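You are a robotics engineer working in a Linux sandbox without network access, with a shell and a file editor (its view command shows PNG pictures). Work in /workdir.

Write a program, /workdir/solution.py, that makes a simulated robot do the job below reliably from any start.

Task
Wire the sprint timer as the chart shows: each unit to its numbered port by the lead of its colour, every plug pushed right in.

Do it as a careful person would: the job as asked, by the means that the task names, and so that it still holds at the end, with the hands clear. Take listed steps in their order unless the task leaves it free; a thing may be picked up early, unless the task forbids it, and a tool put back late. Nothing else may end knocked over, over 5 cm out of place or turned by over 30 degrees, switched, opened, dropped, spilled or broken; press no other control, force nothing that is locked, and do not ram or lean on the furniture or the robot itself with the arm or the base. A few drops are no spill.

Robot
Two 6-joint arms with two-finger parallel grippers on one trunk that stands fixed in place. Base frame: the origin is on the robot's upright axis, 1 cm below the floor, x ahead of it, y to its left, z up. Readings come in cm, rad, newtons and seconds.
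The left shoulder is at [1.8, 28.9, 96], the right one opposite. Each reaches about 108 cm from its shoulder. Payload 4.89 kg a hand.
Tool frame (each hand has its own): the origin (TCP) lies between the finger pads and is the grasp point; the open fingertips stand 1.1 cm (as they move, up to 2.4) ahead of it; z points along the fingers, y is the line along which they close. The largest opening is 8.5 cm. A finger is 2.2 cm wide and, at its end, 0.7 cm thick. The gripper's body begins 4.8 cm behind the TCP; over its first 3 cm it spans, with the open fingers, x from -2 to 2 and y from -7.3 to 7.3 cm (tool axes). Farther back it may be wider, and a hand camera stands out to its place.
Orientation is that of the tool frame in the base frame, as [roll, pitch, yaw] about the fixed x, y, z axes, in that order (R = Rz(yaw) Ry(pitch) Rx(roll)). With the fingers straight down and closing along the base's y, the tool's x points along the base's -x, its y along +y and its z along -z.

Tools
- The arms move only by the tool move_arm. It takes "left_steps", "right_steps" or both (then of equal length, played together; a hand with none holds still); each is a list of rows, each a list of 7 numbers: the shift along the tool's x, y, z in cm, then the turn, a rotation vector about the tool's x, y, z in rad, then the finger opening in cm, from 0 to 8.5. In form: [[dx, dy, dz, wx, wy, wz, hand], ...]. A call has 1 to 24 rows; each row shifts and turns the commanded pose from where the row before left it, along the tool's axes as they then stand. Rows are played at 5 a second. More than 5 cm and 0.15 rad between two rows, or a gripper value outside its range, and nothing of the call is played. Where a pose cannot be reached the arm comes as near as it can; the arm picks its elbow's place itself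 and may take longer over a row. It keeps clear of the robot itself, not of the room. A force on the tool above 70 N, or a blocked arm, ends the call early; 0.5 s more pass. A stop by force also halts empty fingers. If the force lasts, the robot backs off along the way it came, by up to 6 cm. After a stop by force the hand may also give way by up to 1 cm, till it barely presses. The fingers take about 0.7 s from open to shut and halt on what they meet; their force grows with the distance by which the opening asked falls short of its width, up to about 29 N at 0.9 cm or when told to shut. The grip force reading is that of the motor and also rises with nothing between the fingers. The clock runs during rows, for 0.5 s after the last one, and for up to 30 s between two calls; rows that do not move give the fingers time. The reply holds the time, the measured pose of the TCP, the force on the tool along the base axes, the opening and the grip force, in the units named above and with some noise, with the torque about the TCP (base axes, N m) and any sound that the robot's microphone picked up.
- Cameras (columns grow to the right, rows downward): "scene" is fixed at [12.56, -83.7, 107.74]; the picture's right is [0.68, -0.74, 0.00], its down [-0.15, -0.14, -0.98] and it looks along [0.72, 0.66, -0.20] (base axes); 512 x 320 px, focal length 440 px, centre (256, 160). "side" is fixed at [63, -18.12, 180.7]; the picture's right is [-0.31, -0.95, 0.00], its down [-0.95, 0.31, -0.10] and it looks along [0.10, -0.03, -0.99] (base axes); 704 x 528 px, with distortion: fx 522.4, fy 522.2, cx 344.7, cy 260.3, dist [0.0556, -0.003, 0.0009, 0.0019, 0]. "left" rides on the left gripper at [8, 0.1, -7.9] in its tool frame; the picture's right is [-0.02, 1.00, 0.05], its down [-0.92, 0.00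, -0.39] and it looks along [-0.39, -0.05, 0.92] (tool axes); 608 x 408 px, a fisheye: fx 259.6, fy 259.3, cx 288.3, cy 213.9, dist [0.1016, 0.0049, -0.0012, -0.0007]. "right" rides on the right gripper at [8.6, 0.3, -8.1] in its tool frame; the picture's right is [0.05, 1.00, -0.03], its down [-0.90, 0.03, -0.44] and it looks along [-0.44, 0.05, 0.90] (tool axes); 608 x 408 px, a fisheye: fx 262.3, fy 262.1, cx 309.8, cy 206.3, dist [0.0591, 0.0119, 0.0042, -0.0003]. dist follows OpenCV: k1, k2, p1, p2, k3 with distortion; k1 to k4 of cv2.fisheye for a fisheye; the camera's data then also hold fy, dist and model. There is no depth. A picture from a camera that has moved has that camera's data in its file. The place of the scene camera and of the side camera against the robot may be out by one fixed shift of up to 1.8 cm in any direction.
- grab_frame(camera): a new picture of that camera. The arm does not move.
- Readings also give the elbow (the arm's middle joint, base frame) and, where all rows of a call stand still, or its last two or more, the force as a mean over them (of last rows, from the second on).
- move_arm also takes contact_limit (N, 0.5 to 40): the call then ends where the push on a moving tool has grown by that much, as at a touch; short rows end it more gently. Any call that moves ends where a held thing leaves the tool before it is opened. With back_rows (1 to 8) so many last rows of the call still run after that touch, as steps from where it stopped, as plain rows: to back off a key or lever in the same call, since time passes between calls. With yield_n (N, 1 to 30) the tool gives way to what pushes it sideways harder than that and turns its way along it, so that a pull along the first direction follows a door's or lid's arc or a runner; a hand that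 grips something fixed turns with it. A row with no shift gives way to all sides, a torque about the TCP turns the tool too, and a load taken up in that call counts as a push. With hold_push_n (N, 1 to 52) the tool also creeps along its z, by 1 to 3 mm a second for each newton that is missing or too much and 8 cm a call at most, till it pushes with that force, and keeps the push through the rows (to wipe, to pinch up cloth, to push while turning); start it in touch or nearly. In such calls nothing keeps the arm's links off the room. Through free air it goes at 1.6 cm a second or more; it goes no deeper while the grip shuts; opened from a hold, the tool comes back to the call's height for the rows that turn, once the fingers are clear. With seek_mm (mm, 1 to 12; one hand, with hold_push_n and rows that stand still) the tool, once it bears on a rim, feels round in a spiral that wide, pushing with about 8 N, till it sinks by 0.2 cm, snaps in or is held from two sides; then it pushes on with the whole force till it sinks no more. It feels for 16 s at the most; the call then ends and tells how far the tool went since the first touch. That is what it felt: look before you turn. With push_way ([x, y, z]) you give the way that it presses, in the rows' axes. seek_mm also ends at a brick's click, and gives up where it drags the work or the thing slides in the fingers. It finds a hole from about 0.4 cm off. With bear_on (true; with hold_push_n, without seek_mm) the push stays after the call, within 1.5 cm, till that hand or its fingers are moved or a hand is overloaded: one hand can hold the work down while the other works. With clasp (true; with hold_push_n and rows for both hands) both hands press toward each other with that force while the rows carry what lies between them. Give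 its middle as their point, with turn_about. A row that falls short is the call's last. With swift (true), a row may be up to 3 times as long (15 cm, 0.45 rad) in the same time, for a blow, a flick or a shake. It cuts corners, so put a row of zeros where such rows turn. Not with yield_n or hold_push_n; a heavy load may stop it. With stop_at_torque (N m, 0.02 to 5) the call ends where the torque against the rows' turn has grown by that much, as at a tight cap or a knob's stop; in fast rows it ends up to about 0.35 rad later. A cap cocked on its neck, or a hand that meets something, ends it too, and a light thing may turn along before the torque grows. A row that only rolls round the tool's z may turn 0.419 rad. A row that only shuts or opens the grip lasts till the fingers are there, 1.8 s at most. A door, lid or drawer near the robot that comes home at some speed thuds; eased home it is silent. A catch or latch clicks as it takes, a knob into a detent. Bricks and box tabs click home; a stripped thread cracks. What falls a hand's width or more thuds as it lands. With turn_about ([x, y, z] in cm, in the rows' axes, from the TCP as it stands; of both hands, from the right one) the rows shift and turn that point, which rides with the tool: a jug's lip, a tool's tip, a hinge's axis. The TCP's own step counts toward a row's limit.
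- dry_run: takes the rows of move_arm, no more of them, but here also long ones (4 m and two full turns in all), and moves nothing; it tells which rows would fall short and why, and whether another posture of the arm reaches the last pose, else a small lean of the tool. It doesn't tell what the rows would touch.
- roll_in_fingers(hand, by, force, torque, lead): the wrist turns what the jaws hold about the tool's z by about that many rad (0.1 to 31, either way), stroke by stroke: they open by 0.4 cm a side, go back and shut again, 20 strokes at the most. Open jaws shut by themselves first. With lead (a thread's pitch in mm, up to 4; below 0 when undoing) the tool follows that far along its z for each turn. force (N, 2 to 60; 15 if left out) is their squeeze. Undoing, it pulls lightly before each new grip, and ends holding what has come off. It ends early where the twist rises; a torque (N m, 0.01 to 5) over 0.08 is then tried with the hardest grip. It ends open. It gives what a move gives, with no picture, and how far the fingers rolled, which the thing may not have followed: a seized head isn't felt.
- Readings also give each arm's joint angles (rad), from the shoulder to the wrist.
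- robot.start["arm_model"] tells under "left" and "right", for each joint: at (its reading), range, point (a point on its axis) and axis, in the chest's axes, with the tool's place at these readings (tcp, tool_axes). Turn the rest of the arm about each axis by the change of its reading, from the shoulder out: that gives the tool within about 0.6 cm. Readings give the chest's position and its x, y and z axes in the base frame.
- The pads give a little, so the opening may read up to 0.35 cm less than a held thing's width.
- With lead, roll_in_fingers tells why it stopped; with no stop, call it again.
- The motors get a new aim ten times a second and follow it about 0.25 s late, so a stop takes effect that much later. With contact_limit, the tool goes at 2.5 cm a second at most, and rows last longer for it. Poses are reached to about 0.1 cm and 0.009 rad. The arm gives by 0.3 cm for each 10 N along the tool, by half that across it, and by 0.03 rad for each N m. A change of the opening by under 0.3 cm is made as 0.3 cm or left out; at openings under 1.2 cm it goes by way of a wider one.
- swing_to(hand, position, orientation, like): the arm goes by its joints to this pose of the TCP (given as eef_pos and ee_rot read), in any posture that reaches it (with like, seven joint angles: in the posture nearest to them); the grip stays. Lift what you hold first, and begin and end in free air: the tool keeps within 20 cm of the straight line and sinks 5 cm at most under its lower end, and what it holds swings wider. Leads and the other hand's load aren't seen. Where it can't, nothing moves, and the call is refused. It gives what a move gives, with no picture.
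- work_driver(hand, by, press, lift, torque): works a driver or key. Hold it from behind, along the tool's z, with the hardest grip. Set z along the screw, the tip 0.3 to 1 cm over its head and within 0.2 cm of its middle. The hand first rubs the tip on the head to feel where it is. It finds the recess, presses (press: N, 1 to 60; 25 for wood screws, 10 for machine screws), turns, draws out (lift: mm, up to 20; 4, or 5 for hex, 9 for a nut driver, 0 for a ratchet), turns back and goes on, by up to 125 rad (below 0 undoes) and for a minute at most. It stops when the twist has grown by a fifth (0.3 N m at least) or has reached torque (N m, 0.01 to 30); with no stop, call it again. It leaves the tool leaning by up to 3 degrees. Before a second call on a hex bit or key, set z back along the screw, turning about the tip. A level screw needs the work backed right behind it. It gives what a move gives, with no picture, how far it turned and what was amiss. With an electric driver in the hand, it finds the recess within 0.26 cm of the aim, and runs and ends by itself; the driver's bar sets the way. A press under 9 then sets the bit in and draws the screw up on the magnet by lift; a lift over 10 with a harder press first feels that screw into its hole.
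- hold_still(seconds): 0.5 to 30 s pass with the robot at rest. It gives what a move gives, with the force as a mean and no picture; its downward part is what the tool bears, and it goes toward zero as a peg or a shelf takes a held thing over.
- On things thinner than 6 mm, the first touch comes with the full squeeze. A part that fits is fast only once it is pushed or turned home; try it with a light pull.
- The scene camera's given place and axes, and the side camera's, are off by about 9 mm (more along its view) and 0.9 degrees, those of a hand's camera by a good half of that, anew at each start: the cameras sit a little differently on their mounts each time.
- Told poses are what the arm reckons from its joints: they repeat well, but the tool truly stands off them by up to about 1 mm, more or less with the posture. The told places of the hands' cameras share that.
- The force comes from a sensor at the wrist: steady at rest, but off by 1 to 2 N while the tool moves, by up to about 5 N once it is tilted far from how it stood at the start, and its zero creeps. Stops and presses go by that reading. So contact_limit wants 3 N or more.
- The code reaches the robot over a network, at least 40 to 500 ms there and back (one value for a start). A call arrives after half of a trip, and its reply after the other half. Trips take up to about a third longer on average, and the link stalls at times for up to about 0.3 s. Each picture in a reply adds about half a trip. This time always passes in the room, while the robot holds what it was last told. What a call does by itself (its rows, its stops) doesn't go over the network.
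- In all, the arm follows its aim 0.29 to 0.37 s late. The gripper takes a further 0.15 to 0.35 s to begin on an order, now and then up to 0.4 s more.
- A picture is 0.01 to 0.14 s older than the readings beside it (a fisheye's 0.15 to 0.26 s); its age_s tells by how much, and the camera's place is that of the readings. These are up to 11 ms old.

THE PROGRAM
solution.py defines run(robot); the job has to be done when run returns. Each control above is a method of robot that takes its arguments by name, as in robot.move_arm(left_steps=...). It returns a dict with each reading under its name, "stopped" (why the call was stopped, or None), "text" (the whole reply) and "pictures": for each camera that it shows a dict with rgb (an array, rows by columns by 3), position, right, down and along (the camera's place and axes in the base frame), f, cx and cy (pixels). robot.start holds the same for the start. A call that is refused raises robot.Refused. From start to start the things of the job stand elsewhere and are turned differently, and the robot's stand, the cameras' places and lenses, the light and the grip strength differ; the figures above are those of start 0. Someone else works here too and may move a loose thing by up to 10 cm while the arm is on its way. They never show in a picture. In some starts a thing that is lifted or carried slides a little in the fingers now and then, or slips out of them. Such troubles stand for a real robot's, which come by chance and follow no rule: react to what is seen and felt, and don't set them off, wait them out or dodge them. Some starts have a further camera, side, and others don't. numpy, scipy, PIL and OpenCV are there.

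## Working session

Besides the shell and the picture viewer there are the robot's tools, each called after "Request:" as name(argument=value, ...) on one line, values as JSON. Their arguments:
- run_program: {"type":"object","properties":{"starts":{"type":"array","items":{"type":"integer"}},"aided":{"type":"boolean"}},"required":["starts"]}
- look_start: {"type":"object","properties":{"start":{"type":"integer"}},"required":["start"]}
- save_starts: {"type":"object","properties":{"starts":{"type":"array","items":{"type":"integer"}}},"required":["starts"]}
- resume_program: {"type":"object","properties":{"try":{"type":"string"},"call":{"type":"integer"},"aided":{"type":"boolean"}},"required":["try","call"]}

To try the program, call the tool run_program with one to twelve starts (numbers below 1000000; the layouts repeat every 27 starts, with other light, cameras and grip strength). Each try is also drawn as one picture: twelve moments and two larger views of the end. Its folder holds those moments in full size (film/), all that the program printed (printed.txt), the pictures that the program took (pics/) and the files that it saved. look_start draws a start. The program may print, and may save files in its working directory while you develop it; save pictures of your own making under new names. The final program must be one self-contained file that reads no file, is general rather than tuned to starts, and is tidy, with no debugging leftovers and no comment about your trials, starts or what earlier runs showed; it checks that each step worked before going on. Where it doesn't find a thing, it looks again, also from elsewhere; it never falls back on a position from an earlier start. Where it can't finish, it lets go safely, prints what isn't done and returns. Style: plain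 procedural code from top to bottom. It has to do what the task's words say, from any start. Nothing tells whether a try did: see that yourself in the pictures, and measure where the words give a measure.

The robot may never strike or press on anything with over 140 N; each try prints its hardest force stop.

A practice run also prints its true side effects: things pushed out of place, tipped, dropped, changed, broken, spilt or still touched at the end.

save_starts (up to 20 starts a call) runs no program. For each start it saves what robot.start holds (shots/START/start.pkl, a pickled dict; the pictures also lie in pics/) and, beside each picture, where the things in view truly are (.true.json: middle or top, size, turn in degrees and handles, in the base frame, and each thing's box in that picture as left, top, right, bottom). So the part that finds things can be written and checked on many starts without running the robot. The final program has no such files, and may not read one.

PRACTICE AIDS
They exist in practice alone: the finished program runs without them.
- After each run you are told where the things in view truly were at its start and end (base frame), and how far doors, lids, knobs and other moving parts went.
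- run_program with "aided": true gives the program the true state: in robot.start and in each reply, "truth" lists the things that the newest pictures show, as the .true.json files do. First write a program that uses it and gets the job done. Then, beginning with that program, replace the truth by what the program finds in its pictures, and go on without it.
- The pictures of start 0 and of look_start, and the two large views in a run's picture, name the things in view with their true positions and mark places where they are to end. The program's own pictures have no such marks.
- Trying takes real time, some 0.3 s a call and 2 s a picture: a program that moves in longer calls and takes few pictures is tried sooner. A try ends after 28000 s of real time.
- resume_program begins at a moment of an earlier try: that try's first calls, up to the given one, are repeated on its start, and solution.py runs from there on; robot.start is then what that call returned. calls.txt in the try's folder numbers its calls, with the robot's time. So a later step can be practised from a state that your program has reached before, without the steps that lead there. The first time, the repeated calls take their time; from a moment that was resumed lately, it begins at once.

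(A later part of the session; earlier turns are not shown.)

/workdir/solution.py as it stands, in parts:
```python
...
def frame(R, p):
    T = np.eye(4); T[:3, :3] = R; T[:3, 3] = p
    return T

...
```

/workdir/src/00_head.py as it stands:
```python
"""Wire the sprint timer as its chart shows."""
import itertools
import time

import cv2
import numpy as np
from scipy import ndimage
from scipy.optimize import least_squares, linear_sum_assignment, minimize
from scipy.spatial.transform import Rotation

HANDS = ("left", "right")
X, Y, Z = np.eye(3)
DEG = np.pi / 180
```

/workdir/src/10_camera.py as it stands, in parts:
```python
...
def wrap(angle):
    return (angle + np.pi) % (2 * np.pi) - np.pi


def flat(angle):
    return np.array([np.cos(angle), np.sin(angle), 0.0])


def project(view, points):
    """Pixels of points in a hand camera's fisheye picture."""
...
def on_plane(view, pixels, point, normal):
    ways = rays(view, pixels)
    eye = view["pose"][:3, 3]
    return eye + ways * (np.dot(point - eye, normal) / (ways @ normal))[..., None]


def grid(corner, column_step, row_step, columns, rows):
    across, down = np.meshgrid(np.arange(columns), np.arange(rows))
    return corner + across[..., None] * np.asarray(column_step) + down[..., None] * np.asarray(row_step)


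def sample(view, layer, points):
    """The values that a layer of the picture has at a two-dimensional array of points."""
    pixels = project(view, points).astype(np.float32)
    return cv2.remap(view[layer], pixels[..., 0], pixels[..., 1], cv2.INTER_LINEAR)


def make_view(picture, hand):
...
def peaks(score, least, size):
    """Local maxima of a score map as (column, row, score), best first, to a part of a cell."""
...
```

```bash
cd /workdir; head -48 $(ls -d runs/* | tail -1)/printed.txt | cut -c1-330
```

```text
right 6 {} t=2.0 p=[50.03, -44.95, 109.91] r=[3.138, 0.003, -3.142] F=[0.9, 0.1, 0.2] M=[-0.05, 0.12, -0.01] w=8.53 g=0.1 stop=None [] 1.8s
left 6 {} t=4.3 p=[51.96, 3.05, 81.92] r=[3.14, -0.002, 3.141] F=[-0.5, 0.0, -0.3] M=[0.0, -0.07, 0.01] w=3.04 g=0.0 stop=None [] 1.8s
hold t=5.5 p=[51.97, 3.01, 81.95] r=[3.14, -0.002, 3.141] F=[-0.1, 0.0, 0.0] M=[0.0, -0.02, 0.02] w=3.04 g=0.1 stop=None
hold t=6.7 p=[51.97, 3.01, 81.95] r=[3.14, -0.002, 3.141] F=[-0.4, -0.2, -0.3] M=[0.01, -0.04, 0.01] w=3.04 g=0.1 stop=None
hold t=8.0 p=[51.97, 3.01, 81.95] r=[3.14, -0.002, 3.141] F=[-0.1, -0.3, -0.4] M=[0.04, 0.0, 0.01] w=3.04 g=0.0 stop=None
left 1 {} t=9.0 p=[51.97, 3.01, 81.95] r=[3.14, -0.002, 3.141] F=[0.0, 0.1, -0.5] M=[-0.02, 0.01, 0.01] w=3.04 g=0.0 stop=None [] 0.8s
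left 1 {} t=10.1 p=[51.97, 3.01, 81.96] r=[3.14, -0.002, 3.141] F=[-0.3, -0.1, -0.4] M=[0.0, -0.04, 0.01] w=3.04 g=0.1 stop=None [] 0.8s
left 1 {} t=11.2 p=[51.97, 3.01, 81.96] r=[3.14, -0.002, 3.141] F=[0.2, 0.0, -0.3] M=[-0.02, 0.03, 0.0] w=3.04 g=0.1 stop=None [] 0.7s
left 1 {} t=12.3 p=[51.97, 3.01, 81.96] r=[3.14, -0.002, 3.141] F=[0.0, -0.2, -0.3] M=[0.03, 0.0, 0.01] w=3.04 g=0.1 stop=None [] 0.9s
small steps 0.03 in x
left 1 {} t=13.4 p=[51.97, 3.01, 81.95] r=[3.14, -0.002, 3.141] F=[-0.2, 0.0, -0.4] M=[0.0, -0.03, 0.01] w=3.04 g=0.0 stop=None [] 0.8s
left 1 {} t=14.5 p=[51.97, 3.01, 81.96] r=[3.14, -0.002, 3.141] F=[-0.2, 0.2, -0.1] M=[-0.03, -0.02, 0.01] w=3.04 g=0.0 stop=None [] 0.8s
left 1 {} t=15.6 p=[51.97, 3.01, 81.96] r=[3.14, -0.002, 3.141] F=[0.0, -0.1, -0.5] M=[0.02, 0.01, 0.01] w=3.04 g=0.1 stop=None [] 0.8s
left 1 {} t=16.7 p=[51.85, 3.02, 81.96] r=[3.14, -0.002, 3.141] F=[-0.1, -0.1, 0.0] M=[0.01, 0.0, 0.01] w=3.04 g=0.1 stop=None [] 0.8s
left 1 {} t=17.8 p=[51.85, 3.03, 81.95] r=[3.14, -0.002, 3.141] F=[-0.3, -0.1, -0.4] M=[0.02, -0.04, 0.01] w=3.04 g=0.0 stop=None [] 0.9s
1 cm to and fro
left 1 {} t=18.9 p=[50.92, 3.06, 81.97] r=[3.14, 0.0, 3.141] F=[0.5, 0.1, -0.6] M=[0.0, 0.07, 0.0] w=3.04 g=0.0 stop=None [] 0.8s
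hold t=20.1 p=[50.9, 3.06, 81.95] r=[3.14, -0.002, 3.141] F=[0.8, 0.1, -0.5] M=[0.0, 0.12, 0.0] w=3.04 g=0.0 stop=None
left 1 {} t=21.2 p=[51.88, 3.01, 81.97] r=[3.14, -0.002, 3.141] F=[0.2, -0.2, -0.3] M=[0.02, 0.03, -0.01] w=3.04 g=0.1 stop=None [] 0.8s
hold t=22.4 p=[51.88, 3.02, 81.98] r=[3.14, -0.002, 3.141] F=[0.3, -0.3, 0.1] M=[0.04, 0.05, 0.0] w=3.04 g=0.1 stop=None
left 1 {} t=23.5 p=[50.89, 3.08, 81.99] r=[3.14, 0.0, 3.141] F=[0.6, -0.1, -0.4] M=[0.02, 0.09, 0.0] w=3.04 g=0.1 stop=None [] 1.0s
hold t=24.7 p=[50.88, 3.08, 81.97] r=[3.14, -0.002, 3.141] F=[0.6, 0.1, -0.6] M=[0.0, 0.09, -0.01] w=3.04 g=0.1 stop=None
left 1 {} t=25.8 p=[51.85, 2.99, 81.97] r=[3.14, -0.002, 3.141] F=[0.1, 0.3, -0.4] M=[-0.05, 0.02, 0.0] w=3.04 g=0.1 stop=None [] 0.8s
hold t=27.0 p=[51.85, 3.0, 81.98] r=[3.14, -0.002, 3.141] F=[-0.1, 0.2, -0.3] M=[-0.04, 0.0, 0.0] w=3.04 g=0.1 stop=None
left 1 {} t=28.1 p=[50.91, 3.07, 81.99] r=[3.14, 0.0, 3.141] F=[0.7, 0.1, -0.6] M=[-0.02, 0.1, 0.0] w=3.04 g=0.1 stop=None [] 0.8s
hold t=29.3 p=[50.9, 3.07, 81.98] r=[3.14, -0.002, 3.141] F=[0.5, 0.3, -0.5] M=[-0.02, 0.06, 0.0] w=3.04 g=0.1 stop=None
left 1 {} t=30.4 p=[51.83, 3.01, 81.96] r=[3.14, -0.002, 3.141] F=[-0.4, 0.7, -0.8] M=[-0.1, -0.05, 0.01] w=3.04 g=0.0 stop=None [] 0.8s
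hold t=31.6 p=[51.84, 3.02, 81.97] r=[3.14, -0.002, 3.141] F=[-0.2, 0.1, -0.7] M=[-0.02, -0.02, 0.0] w=3.04 g=0.1 stop=None
touch
left 1 {} t=33.1 p=[51.83, 3.02, 81.97] r=[3.14, -0.002, 3.141] F=[-0.2, 0.2, -0.8] M=[-0.03, -0.02, 0.01] w=0.0 g=20.3 stop=None [] 1.1s
left 1 {} t=34.1 p=[52.0, 3.02, 77.99] r=[3.138, -0.004, -3.141] F=[0.0, -0.4, 0.0] M=[0.06, -0.01, 0.01] w=0.0 g=19.8 stop=None [] 1.1s
left 24 {'contact_limit': 4} t=37.8 p=[52.02, 2.98, 76.18] r=[3.14, -0.002, -3.141] F=[-0.2, 0.5, 0.6] M=[-0.06, -0.03, 0.01] w=0.0 g=20.2 stop=stopped in row 14 (left hand): the force on the tool changed by as much as was asked; the commanded pose now lies on the row's line, as far along as the tool got ["stopped in row 14 (lef
clock: 37.8
left_eef_pos: [52.02, 2.98, 76.18]
left_ee_rot: [3.14, -0.002, -3.141]
left_ft_force: [-0.2, 0.5, 0.6]
left_moment: [-0.06, -0.03, 0.01]
left_grip_width: 0.0
left_grip_force: 20.2
left_joint angles: [0.48, 0.607, 0.0, 1.855, 2.459, 1.573, 0.48]
left_elbow: [27.21, 30.2, 130.89]
right_eef_pos: [50.04, -44.95, 109.92]
right_ee_rot: [3.142, 0.0, -3.141]
right_ft_force: [0.1, 0.1, 0.2]
right_moment: [-0.03, -0.01, 0.0]
right_grip_width: 8.53
right_grip_force: 0.0
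right_joint angles: [-0.375, -0.166, 0.0, 1.833, 1.669, 1.571, -0.375]
```

```bash
cd /workdir; cat > src/20_arm.py <<'E'


# ---------------------------------------------------------------- arms

def hand_pose(position, heading, tilt=0.0, lean=0.0):
    """Fingers down with the camera behind them, tilted forward and leaned about the heading."""
    turn = Rotation.from_euler("ZXY", [heading, lean, -tilt]).as_matrix()
    return frame(turn @ np.diag([-1.0, 1.0, -1.0]), position)


def hand_angles(pose):
    heading, lean, back = Rotation.from_matrix(pose[:3, :3] @ np.diag([-1.0, 1.0, -1.0])).as_euler("ZXY")
    return np.array([heading, -back, lean])


def reading(job, hand, name):
    return np.array(job["reply"][f"{hand}_{name}"], float)


def measured(job, hand):
    return frame(Rotation.from_euler("xyz", reading(job, hand, "ee_rot")).as_matrix(),
                 reading(job, hand, "eef_pos"))


def forward(job, hand, joints):
    """The tool's pose at these joint angles, with each joint's place and axis."""
    model = job["robot"].start["arm_model"][hand]
    points, axes = np.array(model["point"]), np.array(model["axis"])
    turns = Rotation.from_rotvec(axes * (joints - model["at"])[:, None]).as_matrix()
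    rotation, origin = np.eye(3), np.array(job["robot"].start["chest position"], float)
    for index, turn in enumerate(turns):
        place = origin + rotation @ points[index]
        axes[index] = rotation @ axes[index]
        rotation = rotation @ turn
        origin = place - rotation @ points[index]
        points[index] = place
    return frame(rotation @ np.array(model["tool_axes"]).T, origin + rotation @ model["tcp"]), points, axes


def solve_arm(job, hand, pose):
    """Joint angles that reach the pose in the arm's first posture, well off its limits, or None."""
    model = job["robot"].start["arm_model"][hand]
    low, high = np.array(model["range"]).T
    low, high = low + [0.1, 0.1, 0, 0.25, 0.1, 0.1, -9], high - [0.1, 0.1, 0, 0.25, 0.1, 0.1, -9]
    joints = np.array(model["at"], float)
    for _ in range(30):
        now, points, axes = forward(job, hand, joints)
        error = np.r_[(pose[:3, 3] - now[:3, 3]) / 30,
                      Rotation.from_matrix(pose[:3, :3] @ now[:3, :3].T).as_rotvec()]
        if np.abs(error).max() < 0.002:
            joints[6] = wrap(joints[6])
            return joints if abs(joints[6]) < model["range"][6][1] - 0.04 else None
        slopes = np.r_[np.cross(axes, now[:3, 3] - points).T / 30, axes.T]
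        step = slopes.T @ np.linalg.solve(slopes @ slopes.T + 1e-3 * np.eye(6), error)
        joints = np.clip(joints + step * min(1.0, 0.6 / np.abs(step).max()), low, high)
    return None


def rows_through(pose, goals, opening, step):
    rows = []
    for goal in goals:
        turn = Rotation.from_matrix(pose[:3, :3].T @ goal[:3, :3]).as_rotvec()
        shift = goal[:3, 3] - pose[:3, 3]
        count = int(np.ceil(max(0.5, np.linalg.norm(shift) / step, np.linalg.norm(turn) / 0.145)))
        for index in range(count):
            axes = pose[:3, :3] @ Rotation.from_rotvec(turn * index / count).as_matrix()
            rows.append([float(value) for value in (*(axes.T @ shift / count), *(turn / count), opening)])
        pose = goal
    return rows


def move(job, hand, *goals, step=4.5, **options):
    """Go straight through the goals. True if the hand was not stopped and came near the last."""
    rows = rows_through(job["aim"][hand], goals, job["opening"][hand], step)
    for first in range(0, len(rows), 24):
        job["reply"] = job["robot"].move_arm(**{f"{hand}_steps": rows[first:first + 24]}, **options)
        if job["reply"]["stopped"]:
            break
    miss = np.linalg.inv(goals[-1]) @ measured(job, hand)
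    arrived = (not job["reply"]["stopped"] and np.linalg.norm(miss[:3, 3]) < 1.2
               and Rotation.from_matrix(miss[:3, :3]).magnitude() < 0.1)
    job["aim"][hand] = goals[-1] if arrived else measured(job, hand)
    return arrived


def rest(job):
    job["reply"] = job["robot"].hold_still(seconds=0.5)


def grip(job, hand, opening):
    job["opening"][hand] = opening
    move(job, hand, job["aim"][hand])
    return float(reading(job, hand, "grip_width"))


def way_over(job, hand, goal, height):
    """Poses that rise to a height, cross there and sink to the goal, turning the way the wrist can."""
    start = job["aim"][hand]
    first, last = hand_angles(start), hand_angles(goal)
    joints = solve_arm(job, hand, goal)
    swing = 0.0
    if joints is not None:
        upright = np.array(job["robot"].start["arm_model"][hand]["axis"])[:, 2]
        swing = (upright * (joints - reading(job, hand, "joint angles")))[[0, 6]].sum()
    last[0] = first[0] + swing + wrap(last[0] - first[0] - swing)
    up, over = (np.r_[pose[:2, 3], max(pose[2, 3], height)] for pose in (start, goal))
    count = int(max(np.linalg.norm(over - up) / 4.4, np.linalg.norm(last - first) / 0.135)) + 2
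    way = [hand_pose(up + part * (over - up), *(first + part * (last - first)))
           for part in np.linspace(0, 1, count)]
    return way + [goal]


def travel(job, hand, goal, **options):
    return move(job, hand, *way_over(job, hand, goal, job["table"] + TRAVEL_HEIGHT), **options)


def look(job, hand):
    """A picture from a hand at rest, placed by that camera's calibrated mount."""
    rest(job)
    view = make_view(job["robot"].grab_frame(camera=hand)["pictures"][hand], hand)
    view["pose"] = view["told"] @ job["mount"][hand]
    view["tool"] = measured(job, hand)
    view["opening"] = float(reading(job, hand, "grip_width"))
    return view


def begin(robot):
    job = {"robot": robot, "reply": robot.start}
    job["aim"] = {hand: measured(job, hand) for hand in HANDS}
    job["opening"] = {hand: WIDE_OPEN for hand in HANDS}
    job["mount"] = {hand: np.eye(4) for hand in HANDS}
    return job
E
cat >> src/00_head.py <<'E'

WIDE_OPEN = 8.5
TRAVEL_HEIGHT = 14.0
RING_RADII = (0.4, 0.8)
E
cat > src/30_survey.py <<'E'


# ---------------------------------------------------------------- finding the bench

def coloured_pixels(view):
    rgb = cv2.GaussianBlur(view["rgb"], (0, 0), 0.7)
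    ratio = np.log((rgb + 12.0) / (cv2.medianBlur(rgb, 31) + 12.0))
    red = ratio[..., 0] - ratio[..., 1:].mean(2)
    green = 0.866 * (ratio[..., 1] - ratio[..., 2])
    rows, columns = np.nonzero((np.hypot(red, green) > 0.4) & (np.ptp(rgb, axis=2) > 20))
    return np.stack([columns, rows], 1), np.degrees(np.arctan2(green, red))[rows, columns]


def find_leads(views):
    """The rough middle of the leads: where two views of their colours fall together."""
    seen = [coloured_pixels(view) for view in views]
    lowest = min(view["pose"][2, 3] for view in views)
    bins = (np.arange(20.0, 121), np.arange(-90.0, 91), [-180, -60, 12, 35, 80, 180])
    best, middle = 0.15, None
    for height in np.arange(lowest - 65, lowest - 20, 0.5):
        maps = []
        for view, (pixels, hues) in zip(views, seen):
            counts = np.histogramdd(np.c_[on_plane(view, pixels, height * Z, Z)[:, :2], hues], bins)[0]
            maps.append(ndimage.gaussian_filter((counts > 0).astype(float), (0.8, 0.8, 0)))
        both = (maps[0] * maps[1]).sum(2)
        score = both.sum() / np.sqrt((maps[0] ** 2).sum() * (maps[1] ** 2).sum() + 1.0)
        if score > best and both.max() > 0.05:
            spans = [np.percentile(edges[cells], [5, 95]) for edges, cells in zip(bins, np.nonzero(both > 0.05))]
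            best, middle = score, np.r_[np.mean(spans, 1), height]
    return middle


def ring_scores(picture, cell):
    """How much each place of a rectified picture looks like a socket's ring."""
    half = int(round(1.15 / cell))
    radius = np.hypot(*np.mgrid[-half:half + 1, -half:half + 1]) * cell
    ring = np.clip((radius - RING_RADII[0]) / 0.2 + 0.5, 0, 1) * np.clip((RING_RADII[1] - radius) / 0.2 + 0.5, 0, 1)
    score = cv2.matchTemplate(picture, ring.astype(np.float32), cv2.TM_CCOEFF_NORMED)
    inside = cv2.erode(picture, np.ones((2 * half - 1,) * 2, np.uint8)) > 0
    return np.pad(score, half) * inside


def rings_on_plane(view, centre, along, length, height, cell, least):
    """The rings in an upright rectangle, each as a point in it and a score."""
    corner = centre - along * length / 2 + Z * height / 2
    points = grid(corner, along * cell, -Z * cell, int(length / cell) + 1, int(height / cell) + 1)
    found = peaks(ring_scores(sample(view, "grey", points), cell), least, int(1.5 / cell))
    return [(corner + (along * column - Z * row) * cell, score) for column, row, score in found]


def find_row(views, middle):
    """A point of the row of sockets and the heading into them, from two views; None if it isn't seen."""
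    spots = []
    for view in views:
        found = []
        for heading, distance in itertools.product(np.array([-20, 0, 20]) * DEG, (6, 12, 19, 27)):
            found += rings_on_plane(view, middle + flat(heading) * distance + 4 * Z,
                                    flat(heading - np.pi / 2), 120, 24, 0.15, 0.55)
        pixels = np.zeros((0, 2))
        for point, _ in sorted(found, key=lambda ring: -ring[1]):
            pixel = project(view, point)
            if not (np.linalg.norm(pixels - pixel, axis=1) < 6).any():
                pixels = np.vstack([pixels, pixel])
        if len(pixels) < 5:
            return None
        spots.append(pixels[:20])
    best, row = 3.5, None
    for heading, distance in itertools.product(np.arange(-40, 40.1) * DEG, np.arange(0, 35, 0.5)):
        ahead = flat(heading)
        one, other = (on_plane(view, pixels, middle + ahead * distance, ahead) for view, pixels in zip(views, spots))
        agreement = np.exp(-((one[:, None] - other) ** 2).sum(2).min(1) / 5)
        level = np.exp(-(one[:, None, 2] - one[:, 2]) ** 2 / 2) * agreement
        weights = level[level.sum(1).argmax()]
        if weights.sum() > best:
            best, row = weights.sum(), (weights @ one / weights.sum(), heading)
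    return row


def look_at_row(job, hand, point, heading, side, back, height, turn, tilt):
    """A picture from a pose given against a point of the row, drawn back till the arm reaches it."""
    for extra in (0, 4, 8, 12, 16):
        place = point + flat(heading + np.pi / 2) * side - flat(heading) * (back + extra) + Z * height
        pose = hand_pose(place, heading + turn * DEG, tilt * DEG)
        if solve_arm(job, hand, pose) is not None:
            travel(job, hand, pose)
            break
    return look(job, hand)
E
cat > dev/debug.py <<'E'

import pickle
DBG = {"views": [], "n": 0}
_look = look
def look(job, hand):
    v = _look(job, hand)
    DBG["n"] += 1; v["id"] = DBG["n"]; v["clock"] = job["reply"]["clock"]
    d = {k: x for k, x in v.items() if k in ("f","fy","cx","cy","dist","hand","told","pose","tool","opening","id","clock")}
    d["png"] = cv2.imencode(".png", v["rgb"])[1]
    pickle.dump(d, open(f"v{DBG['n']:03d}.pkl", "wb"))
    return v
def brief(job, hand):
    r = job["reply"]
    ex = [l for l in r['text'].split('\n') if not l.startswith(('left_', 'right_', 'chest', 'clock', 'stopped')) and 'allow a turn' not in l]
    return f"t={r['clock']} p={r[hand+'_eef_pos']} a={np.round(hand_angles(measured(job,hand))/DEG,1).tolist()} F={r[hand+'_ft_force']} M={r[hand+'_moment']} w={r[hand+'_grip_width']} g={r[hand+'_grip_force']} {(r['stopped'] or '')[:150]} {ex or ''}"
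_move = move
def move(job, hand, *goals, **kw):
    ok = _move(job, hand, *goals, **kw)
    print("   mv", hand[0], "ok" if ok else "NO", kw or "", np.round(goals[-1][:3,3],2).tolist(), brief(job, hand))
    return ok
np.set_printoptions(precision=3, suppress=True, linewidth=200)
E
cat > dev/e3.py <<'E'
def run(robot):
    job = begin(robot)
    middle = find_leads([make_view(robot.start["pictures"][h], h) for h in HANDS])
    job["table"] = middle[2]
    centre = middle.copy(); centre[1] = np.mean([job["aim"][h][1,3] for h in HANDS])
    views = []
    for hand, side in zip(HANDS, (1, -1)):
        travel(job, hand, hand_pose(centre + [-3, 16 * side, 20], 0, 40 * DEG))
        views.append(look(job, hand))
    row = find_row(views, middle)
    print(middle, row)
    point, heading = row
    along = flat(heading + np.pi / 2)
    us = np.array([(p - point) @ along for v in views for p, s in rings_on_plane(v, point, along, 130, 5, 0.1, 0.55)])
    print(np.sort(us))
    point = point + along * (us.min() + us.max()) / 2
    pickle.dump((point, heading, middle), open("row.pkl", "wb"))
    for hand, side in zip(HANDS, (1, -1)):
        look_at_row(job, hand, point, heading, 36 * side, 20, 25, 0, 10)
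    for hand, side in zip(HANDS, (1, -1)):
        for u, back, height, turn, tilt in [(28, 6, 8, 0, 35), (8, 6, 8, 0, 35), (4, 0, 20, 0, 55), (8, 12, 8, 55, 10), (12, 12, 8, -55, 10), (18, 10, 6, 0, 0), (36, 20, 25, 0, 0)]:
            look_at_row(job, hand, point, heading, u * side, back, height, turn * side, tilt)
E
cat src/*.py dev/debug.py dev/e3.py > solution.py
```

```text
(no output)
```

Request:
run_program(starts=[0,2,16,20])

```text
start 0: the program ran to its end; ended at 71 s after 54 calls; force stops 0; side effects: none; picture: runs/005_start0/film.png
truly, at the start (base frame, cm): green lead middle [62.4, -45.0, 75.2]; green plug middle [62.4, -27.6, 75.6], turned -7.0 degrees; green plug middle [66.5, -28.1, 75.6], turned -7.0 degrees; red lead middle [81.6, 5.3, 75.4]; red plug middle [75.0, -11.2, 75.6], turned 161.0 degrees; red plug middle [78.3, -11.3, 75.6], turned 162.0 degrees; yellow lead middle [72.7, 6.7, 75.2]; yellow plug middle [65.1, -9.0, 75.6], turned 161.0 degrees; yellow plug middle [68.9, -10.3, 75.6], turned 161.0 degrees; white lead middle [78.4, -50.9, 75.2]; white plug middle [78.4, -34.5, 75.7], turned 10.0 degrees; white plug middle [82.3, -33.8, 75.6], turned 11.0 degrees; blue lead middle [84.2, 6.4, 75.3]; blue plug middle [85.5, -10.8, 75.6], turned -174.0 degrees; blue plug middle [89.3, -10.4, 75.6], turned -176.0 degrees; orange lead middle [73.2, -40.4, 75.2]
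truly, at the end (base frame, cm): green lead middle [62.4, -45.0, 75.2]; green plug middle [62.4, -27.6, 75.6], turned -7.0 degrees; green plug middle [66.5, -28.1, 75.6], turned -7.0 degrees; red lead middle [81.6, 5.3, 75.4]; red plug middle [75.0, -11.2, 75.6], turned 161.0 degrees; red plug middle [78.3, -11.3, 75.6], turned 162.0 degrees; yellow lead middle [72.7, 6.7, 75.2]; yellow plug middle [65.1, -9.0, 75.6], turned 161.0 degrees; yellow plug middle [68.9, -10.3, 75.6], turned 161.0 degrees; white lead middle [78.4, -50.9, 75.2]; white plug middle [78.4, -34.5, 75.7], turned 10.0 degrees; white plug middle [82.3, -33.8, 75.6], turned 11.0 degrees; blue lead middle [84.2, 6.4, 75.3]; blue plug middle [85.5, -10.8, 75.6], turned -174.0 degrees; blue plug middle [89.3, -10.4, 75.6], turned -176.0 degrees; orange lead middle [73.2, -40.4, 75.2]
.22689280275926285))
[-45.578 -35.718 -25.882 -25.49  -18.115 -17.87  -13.572 -13.402  -9.03   -8.939  -4.49   -4.465   0.014   0.058   4.495   4.585  12.13   12.324  21.818  22.082  31.514  31.79 ]
   mv l ok  [78.98, 11.67, 103.58] t=10.8 p=[79.03, 11.75, 103.59] a=[-13.0, 10.1, -0.0] F=[0.4, 0.2, -0.6] M=[-0.03, 0.05, 0.01] w=8.51 g=0.0  
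   mv r ok  [62.79, -58.49, 103.58] t=14.6 p=[62.72, -58.53, 103.58] a=[-13.0, 10.0, -0.1] F=[0.2, 0.7, 0.4] M=[-0.1, 0.05, -0.04] w=8.51 g=0.0  
   mv l ok  [90.82, 0.73, 86.58] t=17.9 p=[90.88, 0.78, 86.6] a=[-12.8, 35.0, -0.2] F=[1.8, 0.5, -0.3] M=[-0.08, 0.2, -0.06] w=8.51 g=0.1  
   mv l ok  [86.32, -18.76, 86.58] t=21.2 p=[86.36, -18.72, 86.59] a=[-12.7, 35.0, -0.1] F=[1.6, 1.0, -0.4] M=[-0.13, 0.17, -0.09] w=8.51 g=0.1  
   mv l ok  [87.37, -23.11, 98.58] t=24.3 p=[87.44, -23.01, 98.57] a=[-12.9, 54.7, 0.1] F=[3.1, 1.2, -0.5] M=[-0.13, 0.23, -0.21] w=8.51 g=0.1  
   mv l ok  [72.68, -15.61, 86.58] t=28.6 p=[72.73, -15.53, 86.53] a=[42.0, 10.0, -0.1] F=[0.0, 0.4, -0.2] M=[-0.07, 0.01, 0.0] w=8.51 g=0.1  
   mv l ok  [81.38, -13.51, 86.58] t=34.0 p=[81.38, -13.43, 86.58] a=[-68.0, 9.8, 0.2] F=[0.6, 0.2, 0.2] M=[-0.02, 0.08, 0.0] w=8.51 g=0.1  
   mv l ok  [80.78, -7.22, 84.58] t=38.1 p=[80.81, -7.11, 84.51] a=[-12.8, -0.1, 0.2] F=[0.2, 0.0, 0.2] M=[-0.01, 0.02, 0.02] w=8.51 g=0.0  
   mv l ok  [78.98, 11.67, 103.58] t=41.9 p=[79.0, 11.77, 103.56] a=[-12.8, 0.0, 0.2] F=[-0.2, -0.6, -0.1] M=[0.07, -0.03, 0.01] w=8.51 g=0.1  
   mv r ok  [78.23, -53.84, 86.58] t=45.2 p=[78.19, -53.84, 86.59] a=[-13.2, 34.6, 0.1] F=[0.6, -0.1, 1.1] M=[0.02, 0.18, -0.03] w=8.51 g=0.1  
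   mv r ok  [82.73, -34.35, 86.58] t=48.7 p=[82.68, -34.34, 86.46] a=[-13.0, 35.0, -0.1] F=[0.6, 0.6, 1.3] M=[-0.04, 0.2, -0.07] w=8.51 g=0.0  
   mv r ok  [89.47, -31.8, 98.58] t=51.7 p=[89.41, -31.81, 98.48] a=[-12.8, 55.0, 0.0] F=[1.5, -0.4, 0.8] M=[0.05, 0.24, -0.03] w=8.51 g=0.1  
   mv r ok  [76.88, -33.0, 86.58] t=56.0 p=[76.8, -33.02, 86.51] a=[-68.0, 10.0, -0.0] F=[-0.1, 0.2, 0.8] M=[-0.03, -0.02, 0.0] w=8.51 g=0.1  
   mv r ok  [75.98, -36.9, 86.58] t=61.4 p=[75.96, -36.91, 86.54] a=[42.1, 9.9, 0.3] F=[-0.7, 0.4, -1.0] M=[-0.05, -0.12, -0.03] w=8.51 g=0.0  
   mv r ok  [76.58, -43.2, 84.58] t=65.5 p=[76.55, -43.2, 84.5] a=[-12.8, -0.3, -0.0] F=[-0.7, -0.2, 0.0] M=[0.01, -0.1, -0.01] w=8.51 g=0.0  
   mv r ok  [62.79, -58.49, 103.58] t=69.4 p=[62.76, -58.54, 103.56] a=[-12.8, -0.3, -0.0] F=[-0.9, 0.7, -0.3] M=[-0.1, -0.11, -0.03] w=8.51 g=0.1

start 2: the program ran to its end; ended at 79 s after 54 calls; force stops 0; side effects: none; picture: runs/005_start2/film.png
truly, at the start (base frame, cm): green lead middle [53.0, -31.4, 74.1]; green plug middle [51.0, -14.0, 74.5], turned 0.0 degrees; green plug middle [55.0, -14.0, 74.5], turned 0.0 degrees; red lead middle [60.5, 19.6, 74.3]; red plug middle [60.9, 2.5, 74.5], turned -172.0 degrees; red plug middle [64.9, 3.1, 74.5], turned -173.0 degrees; yellow lead middle [57.9, 33.0, 74.3]; yellow plug middle [54.0, 16.0, 74.5], turned 175.0 degrees; yellow plug middle [57.6, 15.7, 74.5], turned 175.0 degrees; white lead middle [70.5, -22.9, 74.1]; white plug middle [69.7, -5.5, 74.5], turned -4.0 degrees; white plug middle [73.7, -5.8, 74.5], turned -4.0 degrees; blue lead middle [63.6, 26.9, 74.2]; blue plug middle [70.5, 11.6, 74.5], turned -150.0 degrees; blue plug middle [74.4, 12.5, 74.5], turned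 -148.0 degrees; orange lead middle [61.0, -25.4, 74.1]
truly, at the end (base frame, cm): green lead middle [53.0, -31.4, 74.1]; green plug middle [51.0, -14.0, 74.5], turned 0.0 degrees; green plug middle [55.0, -14.0, 74.5], turned 0.0 degrees; red lead middle [60.5, 19.6, 74.3]; red plug middle [60.9, 2.5, 74.5], turned -172.0 degrees; red plug middle [64.9, 3.1, 74.5], turned -173.0 degrees; yellow lead middle [57.9, 33.0, 74.3]; yellow plug middle [54.0, 16.0, 74.5], turned 175.0 degrees; yellow plug middle [57.6, 15.7, 74.5], turned 175.0 degrees; white lead middle [70.5, -22.9, 74.1]; white plug middle [69.7, -5.5, 74.5], turned -4.0 degrees; white plug middle [73.7, -5.8, 74.5], turned -4.0 degrees; blue lead middle [63.6, 26.9, 74.2]; blue plug middle [70.5, 11.6, 74.5], turned -150.0 degrees; blue plug middle [74.4, 12.5, 74.5], turned -148.0 degrees; orange lead middle [61.0, -25.4, 74.1]
16]), np.float64(-0.03490658503988659))
[-40.14  -31.358 -30.958 -21.969 -21.67  -14.456 -14.242 -10.046  -9.842  -5.591  -5.424  -1.113  -0.968   3.387   3.517   7.905   8.021  15.682  15.771  25.634  25.717  35.701  35.773]
   mv l ok  [60.03, 34.09, 102.52] t=11.6 p=[59.93, 34.09, 102.5] a=[-2.0, 9.9, -0.2] F=[-0.1, -0.1, -0.2] M=[0.0, -0.02, -0.01] w=8.53 g=0.1  
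   mv r ok  [57.52, -37.86, 102.52] t=15.7 p=[57.52, -37.85, 102.54] a=[-2.1, 10.0, 0.2] F=[-0.5, -0.2, 0.8] M=[0.01, -0.05, 0.01] w=8.53 g=0.1  
   mv l ok  [73.74, 25.61, 85.52] t=19.5 p=[73.72, 25.61, 85.55] a=[-1.7, 34.8, 0.3] F=[0.0, 0.6, 0.3] M=[-0.09, 0.08, -0.08] w=8.53 g=0.0  
   mv l ok  [73.05, 5.62, 85.52] t=23.3 p=[73.0, 5.61, 85.54] a=[-2.0, 35.0, -0.2] F=[0.4, 0.9, 0.8] M=[-0.13, 0.17, -0.12] w=8.53 g=0.1  
   mv l ok  [78.9, 1.42, 97.52] t=26.8 p=[78.89, 1.48, 97.54] a=[-2.1, 54.9, 0.1] F=[-0.4, 2.2, 0.1] M=[-0.21, 0.06, -0.33] w=8.53 g=0.0  
   mv l ok  [67.05, 5.83, 85.52] t=31.6 p=[66.99, 5.9, 85.5] a=[53.0, 9.9, 0.2] F=[0.4, 0.6, -0.1] M=[-0.08, 0.04, -0.01] w=8.53 g=0.0  
   mv l ok  [67.19, 9.83, 85.52] t=37.5 p=[67.11, 9.84, 85.49] a=[-57.0, 10.0, 0.0] F=[-0.7, 0.1, -0.1] M=[-0.01, -0.08, 0.01] w=8.53 g=0.1  
   mv l ok  [69.4, 15.76, 83.52] t=42.1 p=[69.44, 15.75, 83.52] a=[-2.1, -0.1, 0.0] F=[0.2, -0.1, 0.0] M=[0.02, 0.02, 0.02] w=8.53 g=0.1  
   mv l ok  [60.03, 34.09, 102.52] t=46.3 p=[59.98, 34.07, 102.52] a=[-2.1, -0.1, -0.1] F=[-0.2, -0.3, -1.1] M=[0.04, -0.02, 0.0] w=8.53 g=0.1  
   mv r ok  [71.79, -30.35, 85.52] t=50.2 p=[71.8, -30.29, 85.51] a=[-2.2, 34.9, 0.2] F=[-1.4, -1.0, 3.0] M=[0.09, 0.03, 0.11] w=8.53 g=0.0  
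   mv r ok  [72.49, -10.37, 85.52] t=54.0 p=[72.51, -10.28, 85.58] a=[-2.2, 34.9, 0.2] F=[-1.7, -1.5, 2.5] M=[0.16, -0.07, 0.16] w=8.53 g=0.0  
   mv r ok  [78.62, -6.58, 97.52] t=57.5 p=[78.64, -6.55, 97.57] a=[-2.1, 54.8, 0.1] F=[-2.7, -1.2, 3.1] M=[0.08, 0.08, 0.18] w=8.53 g=0.0  
   mv r ok  [66.49, -10.16, 85.52] t=62.3 p=[66.54, -10.13, 85.51] a=[-57.2, 10.0, 0.2] F=[0.1, 0.7, 1.2] M=[-0.06, 0.01, -0.03] w=8.53 g=0.1  
   mv r ok  [66.35, -14.16, 85.52] t=68.2 p=[66.4, -14.11, 85.59] a=[52.8, 9.8, -0.1] F=[-0.4, -0.9, 1.0] M=[0.11, -0.09, -0.01] w=8.53 g=0.0  
   mv r ok  [68.14, -20.22, 83.52] t=72.8 p=[68.15, -20.2, 83.56] a=[-1.9, 0.1, 0.1] F=[-0.1, 0.1, 0.1] M=[-0.03, -0.03, 0.0] w=8.53 g=0.0  
   mv r ok  [57.52, -37.86, 102.52] t=77.0 p=[57.53, -37.85, 102.54] a=[-1.9, 0.2, 0.1] F=[-0.2, 0.0, 0.1] M=[-0.04, -0.06, -0.01] w=8.53 g=0.2

start 16: the program ran to its end; ended at 84 s after 54 calls; force stops 0; side effects: none; picture: runs/005_start16/film.png
truly, at the start (base frame, cm): green lead middle [64.6, -1.2, 73.5]; green plug middle [58.3, 14.3, 73.9], turned 4.0 degrees; green plug middle [61.7, 16.4, 73.9], turned 18.0 degrees; red lead middle [61.5, 54.3, 73.6]; red plug middle [61.0, 37.0, 73.9], turned -179.0 degrees; red plug middle [66.6, 37.3, 73.9], turned -172.0 degrees; yellow lead middle [60.6, 42.5, 73.5]; yellow plug middle [56.2, 25.5, 73.9], turned 175.0 degrees; yellow plug middle [60.0, 25.3, 73.9], turned 172.0 degrees; white lead middle [81.4, 6.7, 73.4]; white plug middle [75.3, 23.0, 73.9], turned 14.0 degrees; white plug middle [79.3, 24.0, 73.9], turned 14.0 degrees; blue lead middle [72.4, 49.2, 73.4]; blue plug middle [72.7, 31.8, 73.9], turned -173.0 degrees; blue plug middle [76.6, 32.3, 73.9], turned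 -173.0 degrees; orange lead middle [67.0, -8.4, 73.6]
truly, at the end (base frame, cm): green lead middle [64.6, -1.2, 73.5]; green plug middle [58.3, 14.3, 73.9], turned 4.0 degrees; green plug middle [61.7, 16.4, 73.9], turned 18.0 degrees; red lead middle [61.5, 54.3, 73.6]; red plug middle [61.0, 37.0, 73.9], turned -179.0 degrees; red plug middle [66.6, 37.3, 73.9], turned -172.0 degrees; yellow lead middle [60.6, 42.5, 73.5]; yellow plug middle [56.2, 25.5, 73.9], turned 175.0 degrees; yellow plug middle [60.0, 25.3, 73.9], turned 172.0 degrees; white lead middle [81.4, 6.7, 73.4]; white plug middle [75.3, 23.0, 73.9], turned 14.0 degrees; white plug middle [79.3, 24.0, 73.9], turned 14.0 degrees; blue lead middle [72.4, 49.2, 73.4]; blue plug middle [72.7, 31.8, 73.9], turned -173.0 degrees; blue plug middle [76.6, 32.3, 73.9], turned -173.0 degrees; orange lead middle [67.0, -8.4, 73.6]
, 29.352, 77.303]), np.float64(0.24434609527920614))
[-38.996 -38.295 -29.116 -28.679 -19.338 -19.101 -11.663 -11.544  -7.2    -7.135  -2.751  -2.74    1.66    1.679   6.046   6.102  10.409  10.489  17.844  17.92   27.217  27.268  36.515  36.549]
   mv l ok  [52.92, 58.26, 102.3] t=12.4 p=[52.82, 58.21, 102.33] a=[14.1, 10.1, 0.0] F=[-0.2, -0.1, 0.0] M=[0.01, -0.05, -0.03] w=8.53 g=0.0  
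   mv r ok  [70.34, -11.6, 102.3] t=16.7 p=[70.28, -11.6, 102.35] a=[14.1, 10.1, 0.0] F=[-0.2, 0.1, 0.4] M=[-0.04, -0.01, -0.02] w=8.53 g=0.1  
   mv l ok  [68.44, 53.88, 85.3] t=20.9 p=[68.42, 53.87, 85.4] a=[14.1, 34.9, 0.0] F=[-0.5, 0.0, 0.9] M=[-0.02, -0.02, 0.0] w=8.53 g=0.0  
   mv l ok  [73.27, 34.48, 85.3] t=25.0 p=[73.33, 34.44, 85.32] a=[14.1, 34.9, 0.0] F=[-0.7, 0.0, 0.9] M=[-0.04, -0.02, -0.01] w=8.53 g=0.2  
   mv l ok  [80.06, 32.05, 97.3] t=28.7 p=[80.03, 32.07, 97.31] a=[14.0, 54.9, -0.2] F=[-0.1, -0.8, 0.5] M=[0.03, 0.01, 0.08] w=8.53 g=0.1  
   mv l ok  [67.45, 33.02, 85.3] t=33.9 p=[67.45, 33.05, 85.31] a=[69.0, 10.0, -0.1] F=[-0.4, -0.1, 0.1] M=[0.02, -0.06, -0.02] w=8.53 g=0.0  
   mv l ok  [66.49, 36.91, 85.3] t=40.1 p=[66.53, 36.88, 85.31] a=[-40.8, 10.0, 0.2] F=[0.1, 0.3, 0.4] M=[-0.03, 0.02, -0.02] w=8.53 g=0.1  
   mv l ok  [66.97, 43.21, 83.3] t=45.0 p=[66.95, 43.18, 83.33] a=[14.1, 0.1, 0.1] F=[-0.2, 0.3, -0.2] M=[-0.03, -0.03, -0.01] w=8.53 g=0.0  
   mv l ok  [52.92, 58.26, 102.3] t=49.5 p=[52.89, 58.24, 102.33] a=[14.1, 0.2, 0.1] F=[0.3, 0.2, -0.5] M=[-0.02, 0.03, -0.02] w=8.53 g=0.0  
   mv r ok  [81.98, -0.45, 85.3] t=53.8 p=[81.97, -0.46, 85.34] a=[14.0, 35.0, -0.1] F=[-0.2, 0.2, 1.6] M=[-0.08, 0.08, 0.01] w=8.53 g=0.1  
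   mv r ok  [77.15, 18.95, 85.3] t=58.0 p=[77.12, 19.01, 85.35] a=[14.0, 35.0, -0.1] F=[0.3, -0.2, 1.7] M=[-0.02, 0.14, 0.04] w=8.53 g=0.0  
   mv r ok  [82.0, 24.28, 97.3] t=61.7 p=[81.92, 24.32, 97.38] a=[14.0, 55.0, -0.1] F=[0.3, 0.5, 1.4] M=[-0.11, 0.15, -0.04] w=8.53 g=0.1  
   mv r ok  [71.32, 17.5, 85.3] t=66.9 p=[71.3, 17.54, 85.36] a=[-41.1, 10.1, 0.1] F=[-0.4, -0.2, 0.4] M=[0.03, -0.05, 0.0] w=8.53 g=0.1  
   mv r ok  [72.29, 13.62, 85.3] t=73.1 p=[72.27, 13.66, 85.37] a=[69.1, 9.9, 0.0] F=[0.4, 0.3, 0.5] M=[-0.05, 0.07, 0.0] w=8.53 g=0.2  
   mv r ok  [75.68, 8.28, 83.3] t=78.0 p=[75.63, 8.3, 83.34] a=[13.8, -0.0, -0.0] F=[0.3, -0.6, 0.7] M=[0.08, 0.05, 0.0] w=8.53 g=0.0  
   mv r ok  [70.34, -11.6, 102.3] t=82.5 p=[70.24, -11.54, 102.33] a=[13.8, 0.1, -0.0] F=[0.2, 0.0, 0.0] M=[0.0, 0.04, -0.01] w=8.53 g=0.0

start 20: the program ran to its end; ended at 87 s after 54 calls; force stops 0; side effects: none; picture: runs/005_start20/film.png
truly, at the start (base frame, cm): green lead middle [45.4, -42.4, 73.4]; green plug middle [51.9, -26.2, 73.9], turned -29.0 degrees; green plug middle [55.4, -28.1, 73.9], turned -29.0 degrees; red lead middle [66.4, -2.1, 73.5]; red plug middle [62.6, -19.1, 73.9], turned 174.0 degrees; red plug middle [66.7, -19.5, 73.9], turned 174.0 degrees; yellow lead middle [59.4, 6.1, 73.5]; yellow plug middle [55.9, -10.9, 73.9], turned 175.0 degrees; yellow plug middle [59.9, -11.3, 73.9], turned 175.0 degrees; white lead middle [68.8, -55.6, 73.5]; white plug middle [67.2, -39.8, 73.9], turned 21.0 degrees; white plug middle [71.0, -38.3, 73.9], turned 21.0 degrees; blue lead middle [71.7, -11.8, 73.5]; blue plug middle [68.8, -28.9, 73.9], turned 177.0 degrees; blue plug middle [72.8, -29.2, 73.9], turned 177.0 degrees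; orange lead middle [57.4, -52.0, 73.5]
truly, at the end (base frame, cm): green lead middle [45.4, -42.4, 73.4]; green plug middle [51.9, -26.2, 73.9], turned -29.0 degrees; green plug middle [55.4, -28.1, 73.9], turned -29.0 degrees; red lead middle [66.4, -2.1, 73.5]; red plug middle [62.6, -19.1, 73.9], turned 174.0 degrees; red plug middle [66.7, -19.5, 73.9], turned 174.0 degrees; yellow lead middle [59.4, 6.1, 73.5]; yellow plug middle [55.9, -10.9, 73.9], turned 175.0 degrees; yellow plug middle [59.9, -11.3, 73.9], turned 175.0 degrees; white lead middle [68.8, -55.6, 73.5]; white plug middle [67.2, -39.8, 73.9], turned 21.0 degrees; white plug middle [71.0, -38.3, 73.9], turned 21.0 degrees; blue lead middle [71.7, -11.8, 73.5]; blue plug middle [68.8, -28.9, 73.9], turned 177.0 degrees; blue plug middle [72.8, -29.2, 73.9], turned 177.0 degrees; orange lead middle [57.4, -52.0, 73.5]
), np.float64(-0.24434609527920614))
[-43.924 -34.488 -25.049 -24.774 -17.585 -17.356 -13.212 -13.005  -8.832  -8.633  -4.448  -4.275  -0.057   0.112   4.32    4.474  11.79   11.936  21.299  21.408  30.767  30.883]
   mv l ok  [68.27, 9.55, 101.78] t=12.5 p=[68.18, 9.6, 101.79] a=[-14.1, 9.9, -0.3] F=[-0.8, -0.6, 0.1] M=[0.08, -0.11, 0.01] w=8.52 g=0.1  
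   mv r ok  [50.86, -60.32, 101.78] t=17.2 p=[50.8, -60.28, 101.75] a=[-13.9, 10.2, -0.1] F=[0.6, 1.1, 0.4] M=[-0.16, 0.13, 0.0] w=8.52 g=0.0  
   mv l ok  [79.92, -1.6, 84.78] t=21.5 p=[79.89, -1.64, 84.82] a=[-14.0, 34.9, 0.1] F=[-1.3, -1.1, 0.0] M=[0.14, -0.16, 0.11] w=8.52 g=0.0  
   mv l ok  [75.08, -21.01, 84.78] t=26.0 p=[75.03, -21.01, 84.82] a=[-14.0, 34.9, 0.1] F=[-1.1, -1.3, 0.0] M=[0.16, -0.13, 0.12] w=8.52 g=0.0  
   mv l ok  [79.94, -26.34, 96.78] t=29.9 p=[79.89, -26.3, 96.81] a=[-14.0, 55.0, 0.2] F=[-1.9, -1.9, -0.3] M=[0.15, -0.19, 0.24] w=8.52 g=0.1  
   mv l ok  [69.26, -19.56, 84.78] t=35.2 p=[69.23, -19.54, 84.85] a=[41.1, 10.0, 0.0] F=[0.0, -0.1, -0.1] M=[0.0, 0.02, 0.02] w=8.52 g=0.2  
   mv l ok  [70.23, -15.68, 84.78] t=41.6 p=[70.18, -15.68, 84.81] a=[-69.0, 9.9, 0.3] F=[-0.6, 0.0, 0.8] M=[0.02, -0.09, 0.02] w=8.52 g=0.0  
   mv l ok  [73.62, -10.34, 82.78] t=46.5 p=[73.56, -10.35, 82.8] a=[-14.1, -0.1, 0.2] F=[0.3, -0.2, 0.8] M=[0.03, 0.05, 0.0] w=8.52 g=0.0  
   mv l ok  [68.27, 9.55, 101.78] t=51.0 p=[68.22, 9.48, 101.85] a=[-14.2, -0.0, 0.2] F=[0.2, 0.2, -0.1] M=[-0.03, 0.02, 0.0] w=8.52 g=0.2  
   mv r ok  [66.37, -55.94, 84.78] t=55.3 p=[66.32, -55.89, 84.78] a=[-14.0, 35.1, 0.1] F=[0.1, 0.9, 0.7] M=[-0.13, 0.09, -0.02] w=8.52 g=0.0  
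   mv r ok  [71.21, -36.53, 84.78] t=59.6 p=[71.19, -36.46, 84.81] a=[-14.0, 35.1, 0.1] F=[0.3, 0.6, 0.1] M=[-0.11, 0.08, -0.01] w=8.52 g=0.0  
   mv r ok  [78.0, -34.1, 96.78] t=63.6 p=[77.96, -34.09, 96.8] a=[-14.1, 54.8, 0.0] F=[-0.5, 0.7, 0.0] M=[-0.09, 0.02, -0.03] w=8.52 g=0.0  
   mv r ok  [65.39, -35.08, 84.78] t=68.9 p=[65.38, -35.04, 84.77] a=[-68.9, 9.9, -0.2] F=[0.9, 0.1, 0.1] M=[-0.04, 0.15, 0.0] w=8.52 g=0.1  
   mv r ok  [64.42, -38.96, 84.78] t=75.2 p=[64.41, -38.85, 84.79] a=[41.0, 9.8, -0.0] F=[0.1, 0.2, 0.3] M=[-0.02, 0.0, 0.02] w=8.52 g=0.0  
   mv r ok  [64.91, -45.27, 82.78] t=80.1 p=[64.87, -45.21, 82.69] a=[-14.1, -0.1, 0.0] F=[0.8, 0.1, 0.3] M=[-0.01, 0.1, 0.02] w=8.52 g=0.1  
   mv r ok  [50.86, -60.32, 101.78] t=84.7 p=[50.83, -60.23, 101.74] a=[-14.1, -0.0, 0.1] F=[0.8, 0.9, -0.1] M=[-0.14, 0.12, 0.0] w=8.52 g=0.0
```

```bash
cd /workdir; ls runs; for d in $(ls -d runs/* | tail -4); do grep -v "mv . ok" $d/printed.txt | cut -c1-330; done
```

```text
003_start2
004_start2
005_start0
005_start16
005_start2
005_start20
[ 74.3  -17.5   75.33] (array([ 91.922, -21.19 ,  78.575]), np.float64(-0.22689280275926285))
[-45.578 -35.718 -25.882 -25.49  -18.115 -17.87  -13.572 -13.402  -9.03   -8.939  -4.49   -4.465   0.014   0.058   4.495   4.585  12.13   12.324  21.818  22.082  31.514  31.79 ]
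[64.5  18.   73.96] (array([80.736, 29.352, 77.303]), np.float64(0.24434609527920614))
[-38.996 -38.295 -29.116 -28.679 -19.338 -19.101 -11.663 -11.544  -7.2    -7.135  -2.751  -2.74    1.66    1.679   6.046   6.102  10.409  10.489  17.844  17.92   27.217  27.268  36.515  36.549]
[62.   4.5 74.6] (array([78.839, -0.399, 77.516]), np.float64(-0.03490658503988659))
[-40.14  -31.358 -30.958 -21.969 -21.67  -14.456 -14.242 -10.046  -9.842  -5.591  -5.424  -1.113  -0.968   3.387   3.517   7.905   8.021  15.682  15.771  25.634  25.717  35.701  35.773]
[ 63.5  -22.    72.99] (array([ 80.548, -23.897,  76.784]), np.float64(-0.24434609527920614))
[-43.924 -34.488 -25.049 -24.774 -17.585 -17.356 -13.212 -13.005  -8.832  -8.633  -4.448  -4.275  -0.057   0.112   4.32    4.474  11.79   11.936  21.299  21.408  30.767  30.883]
```

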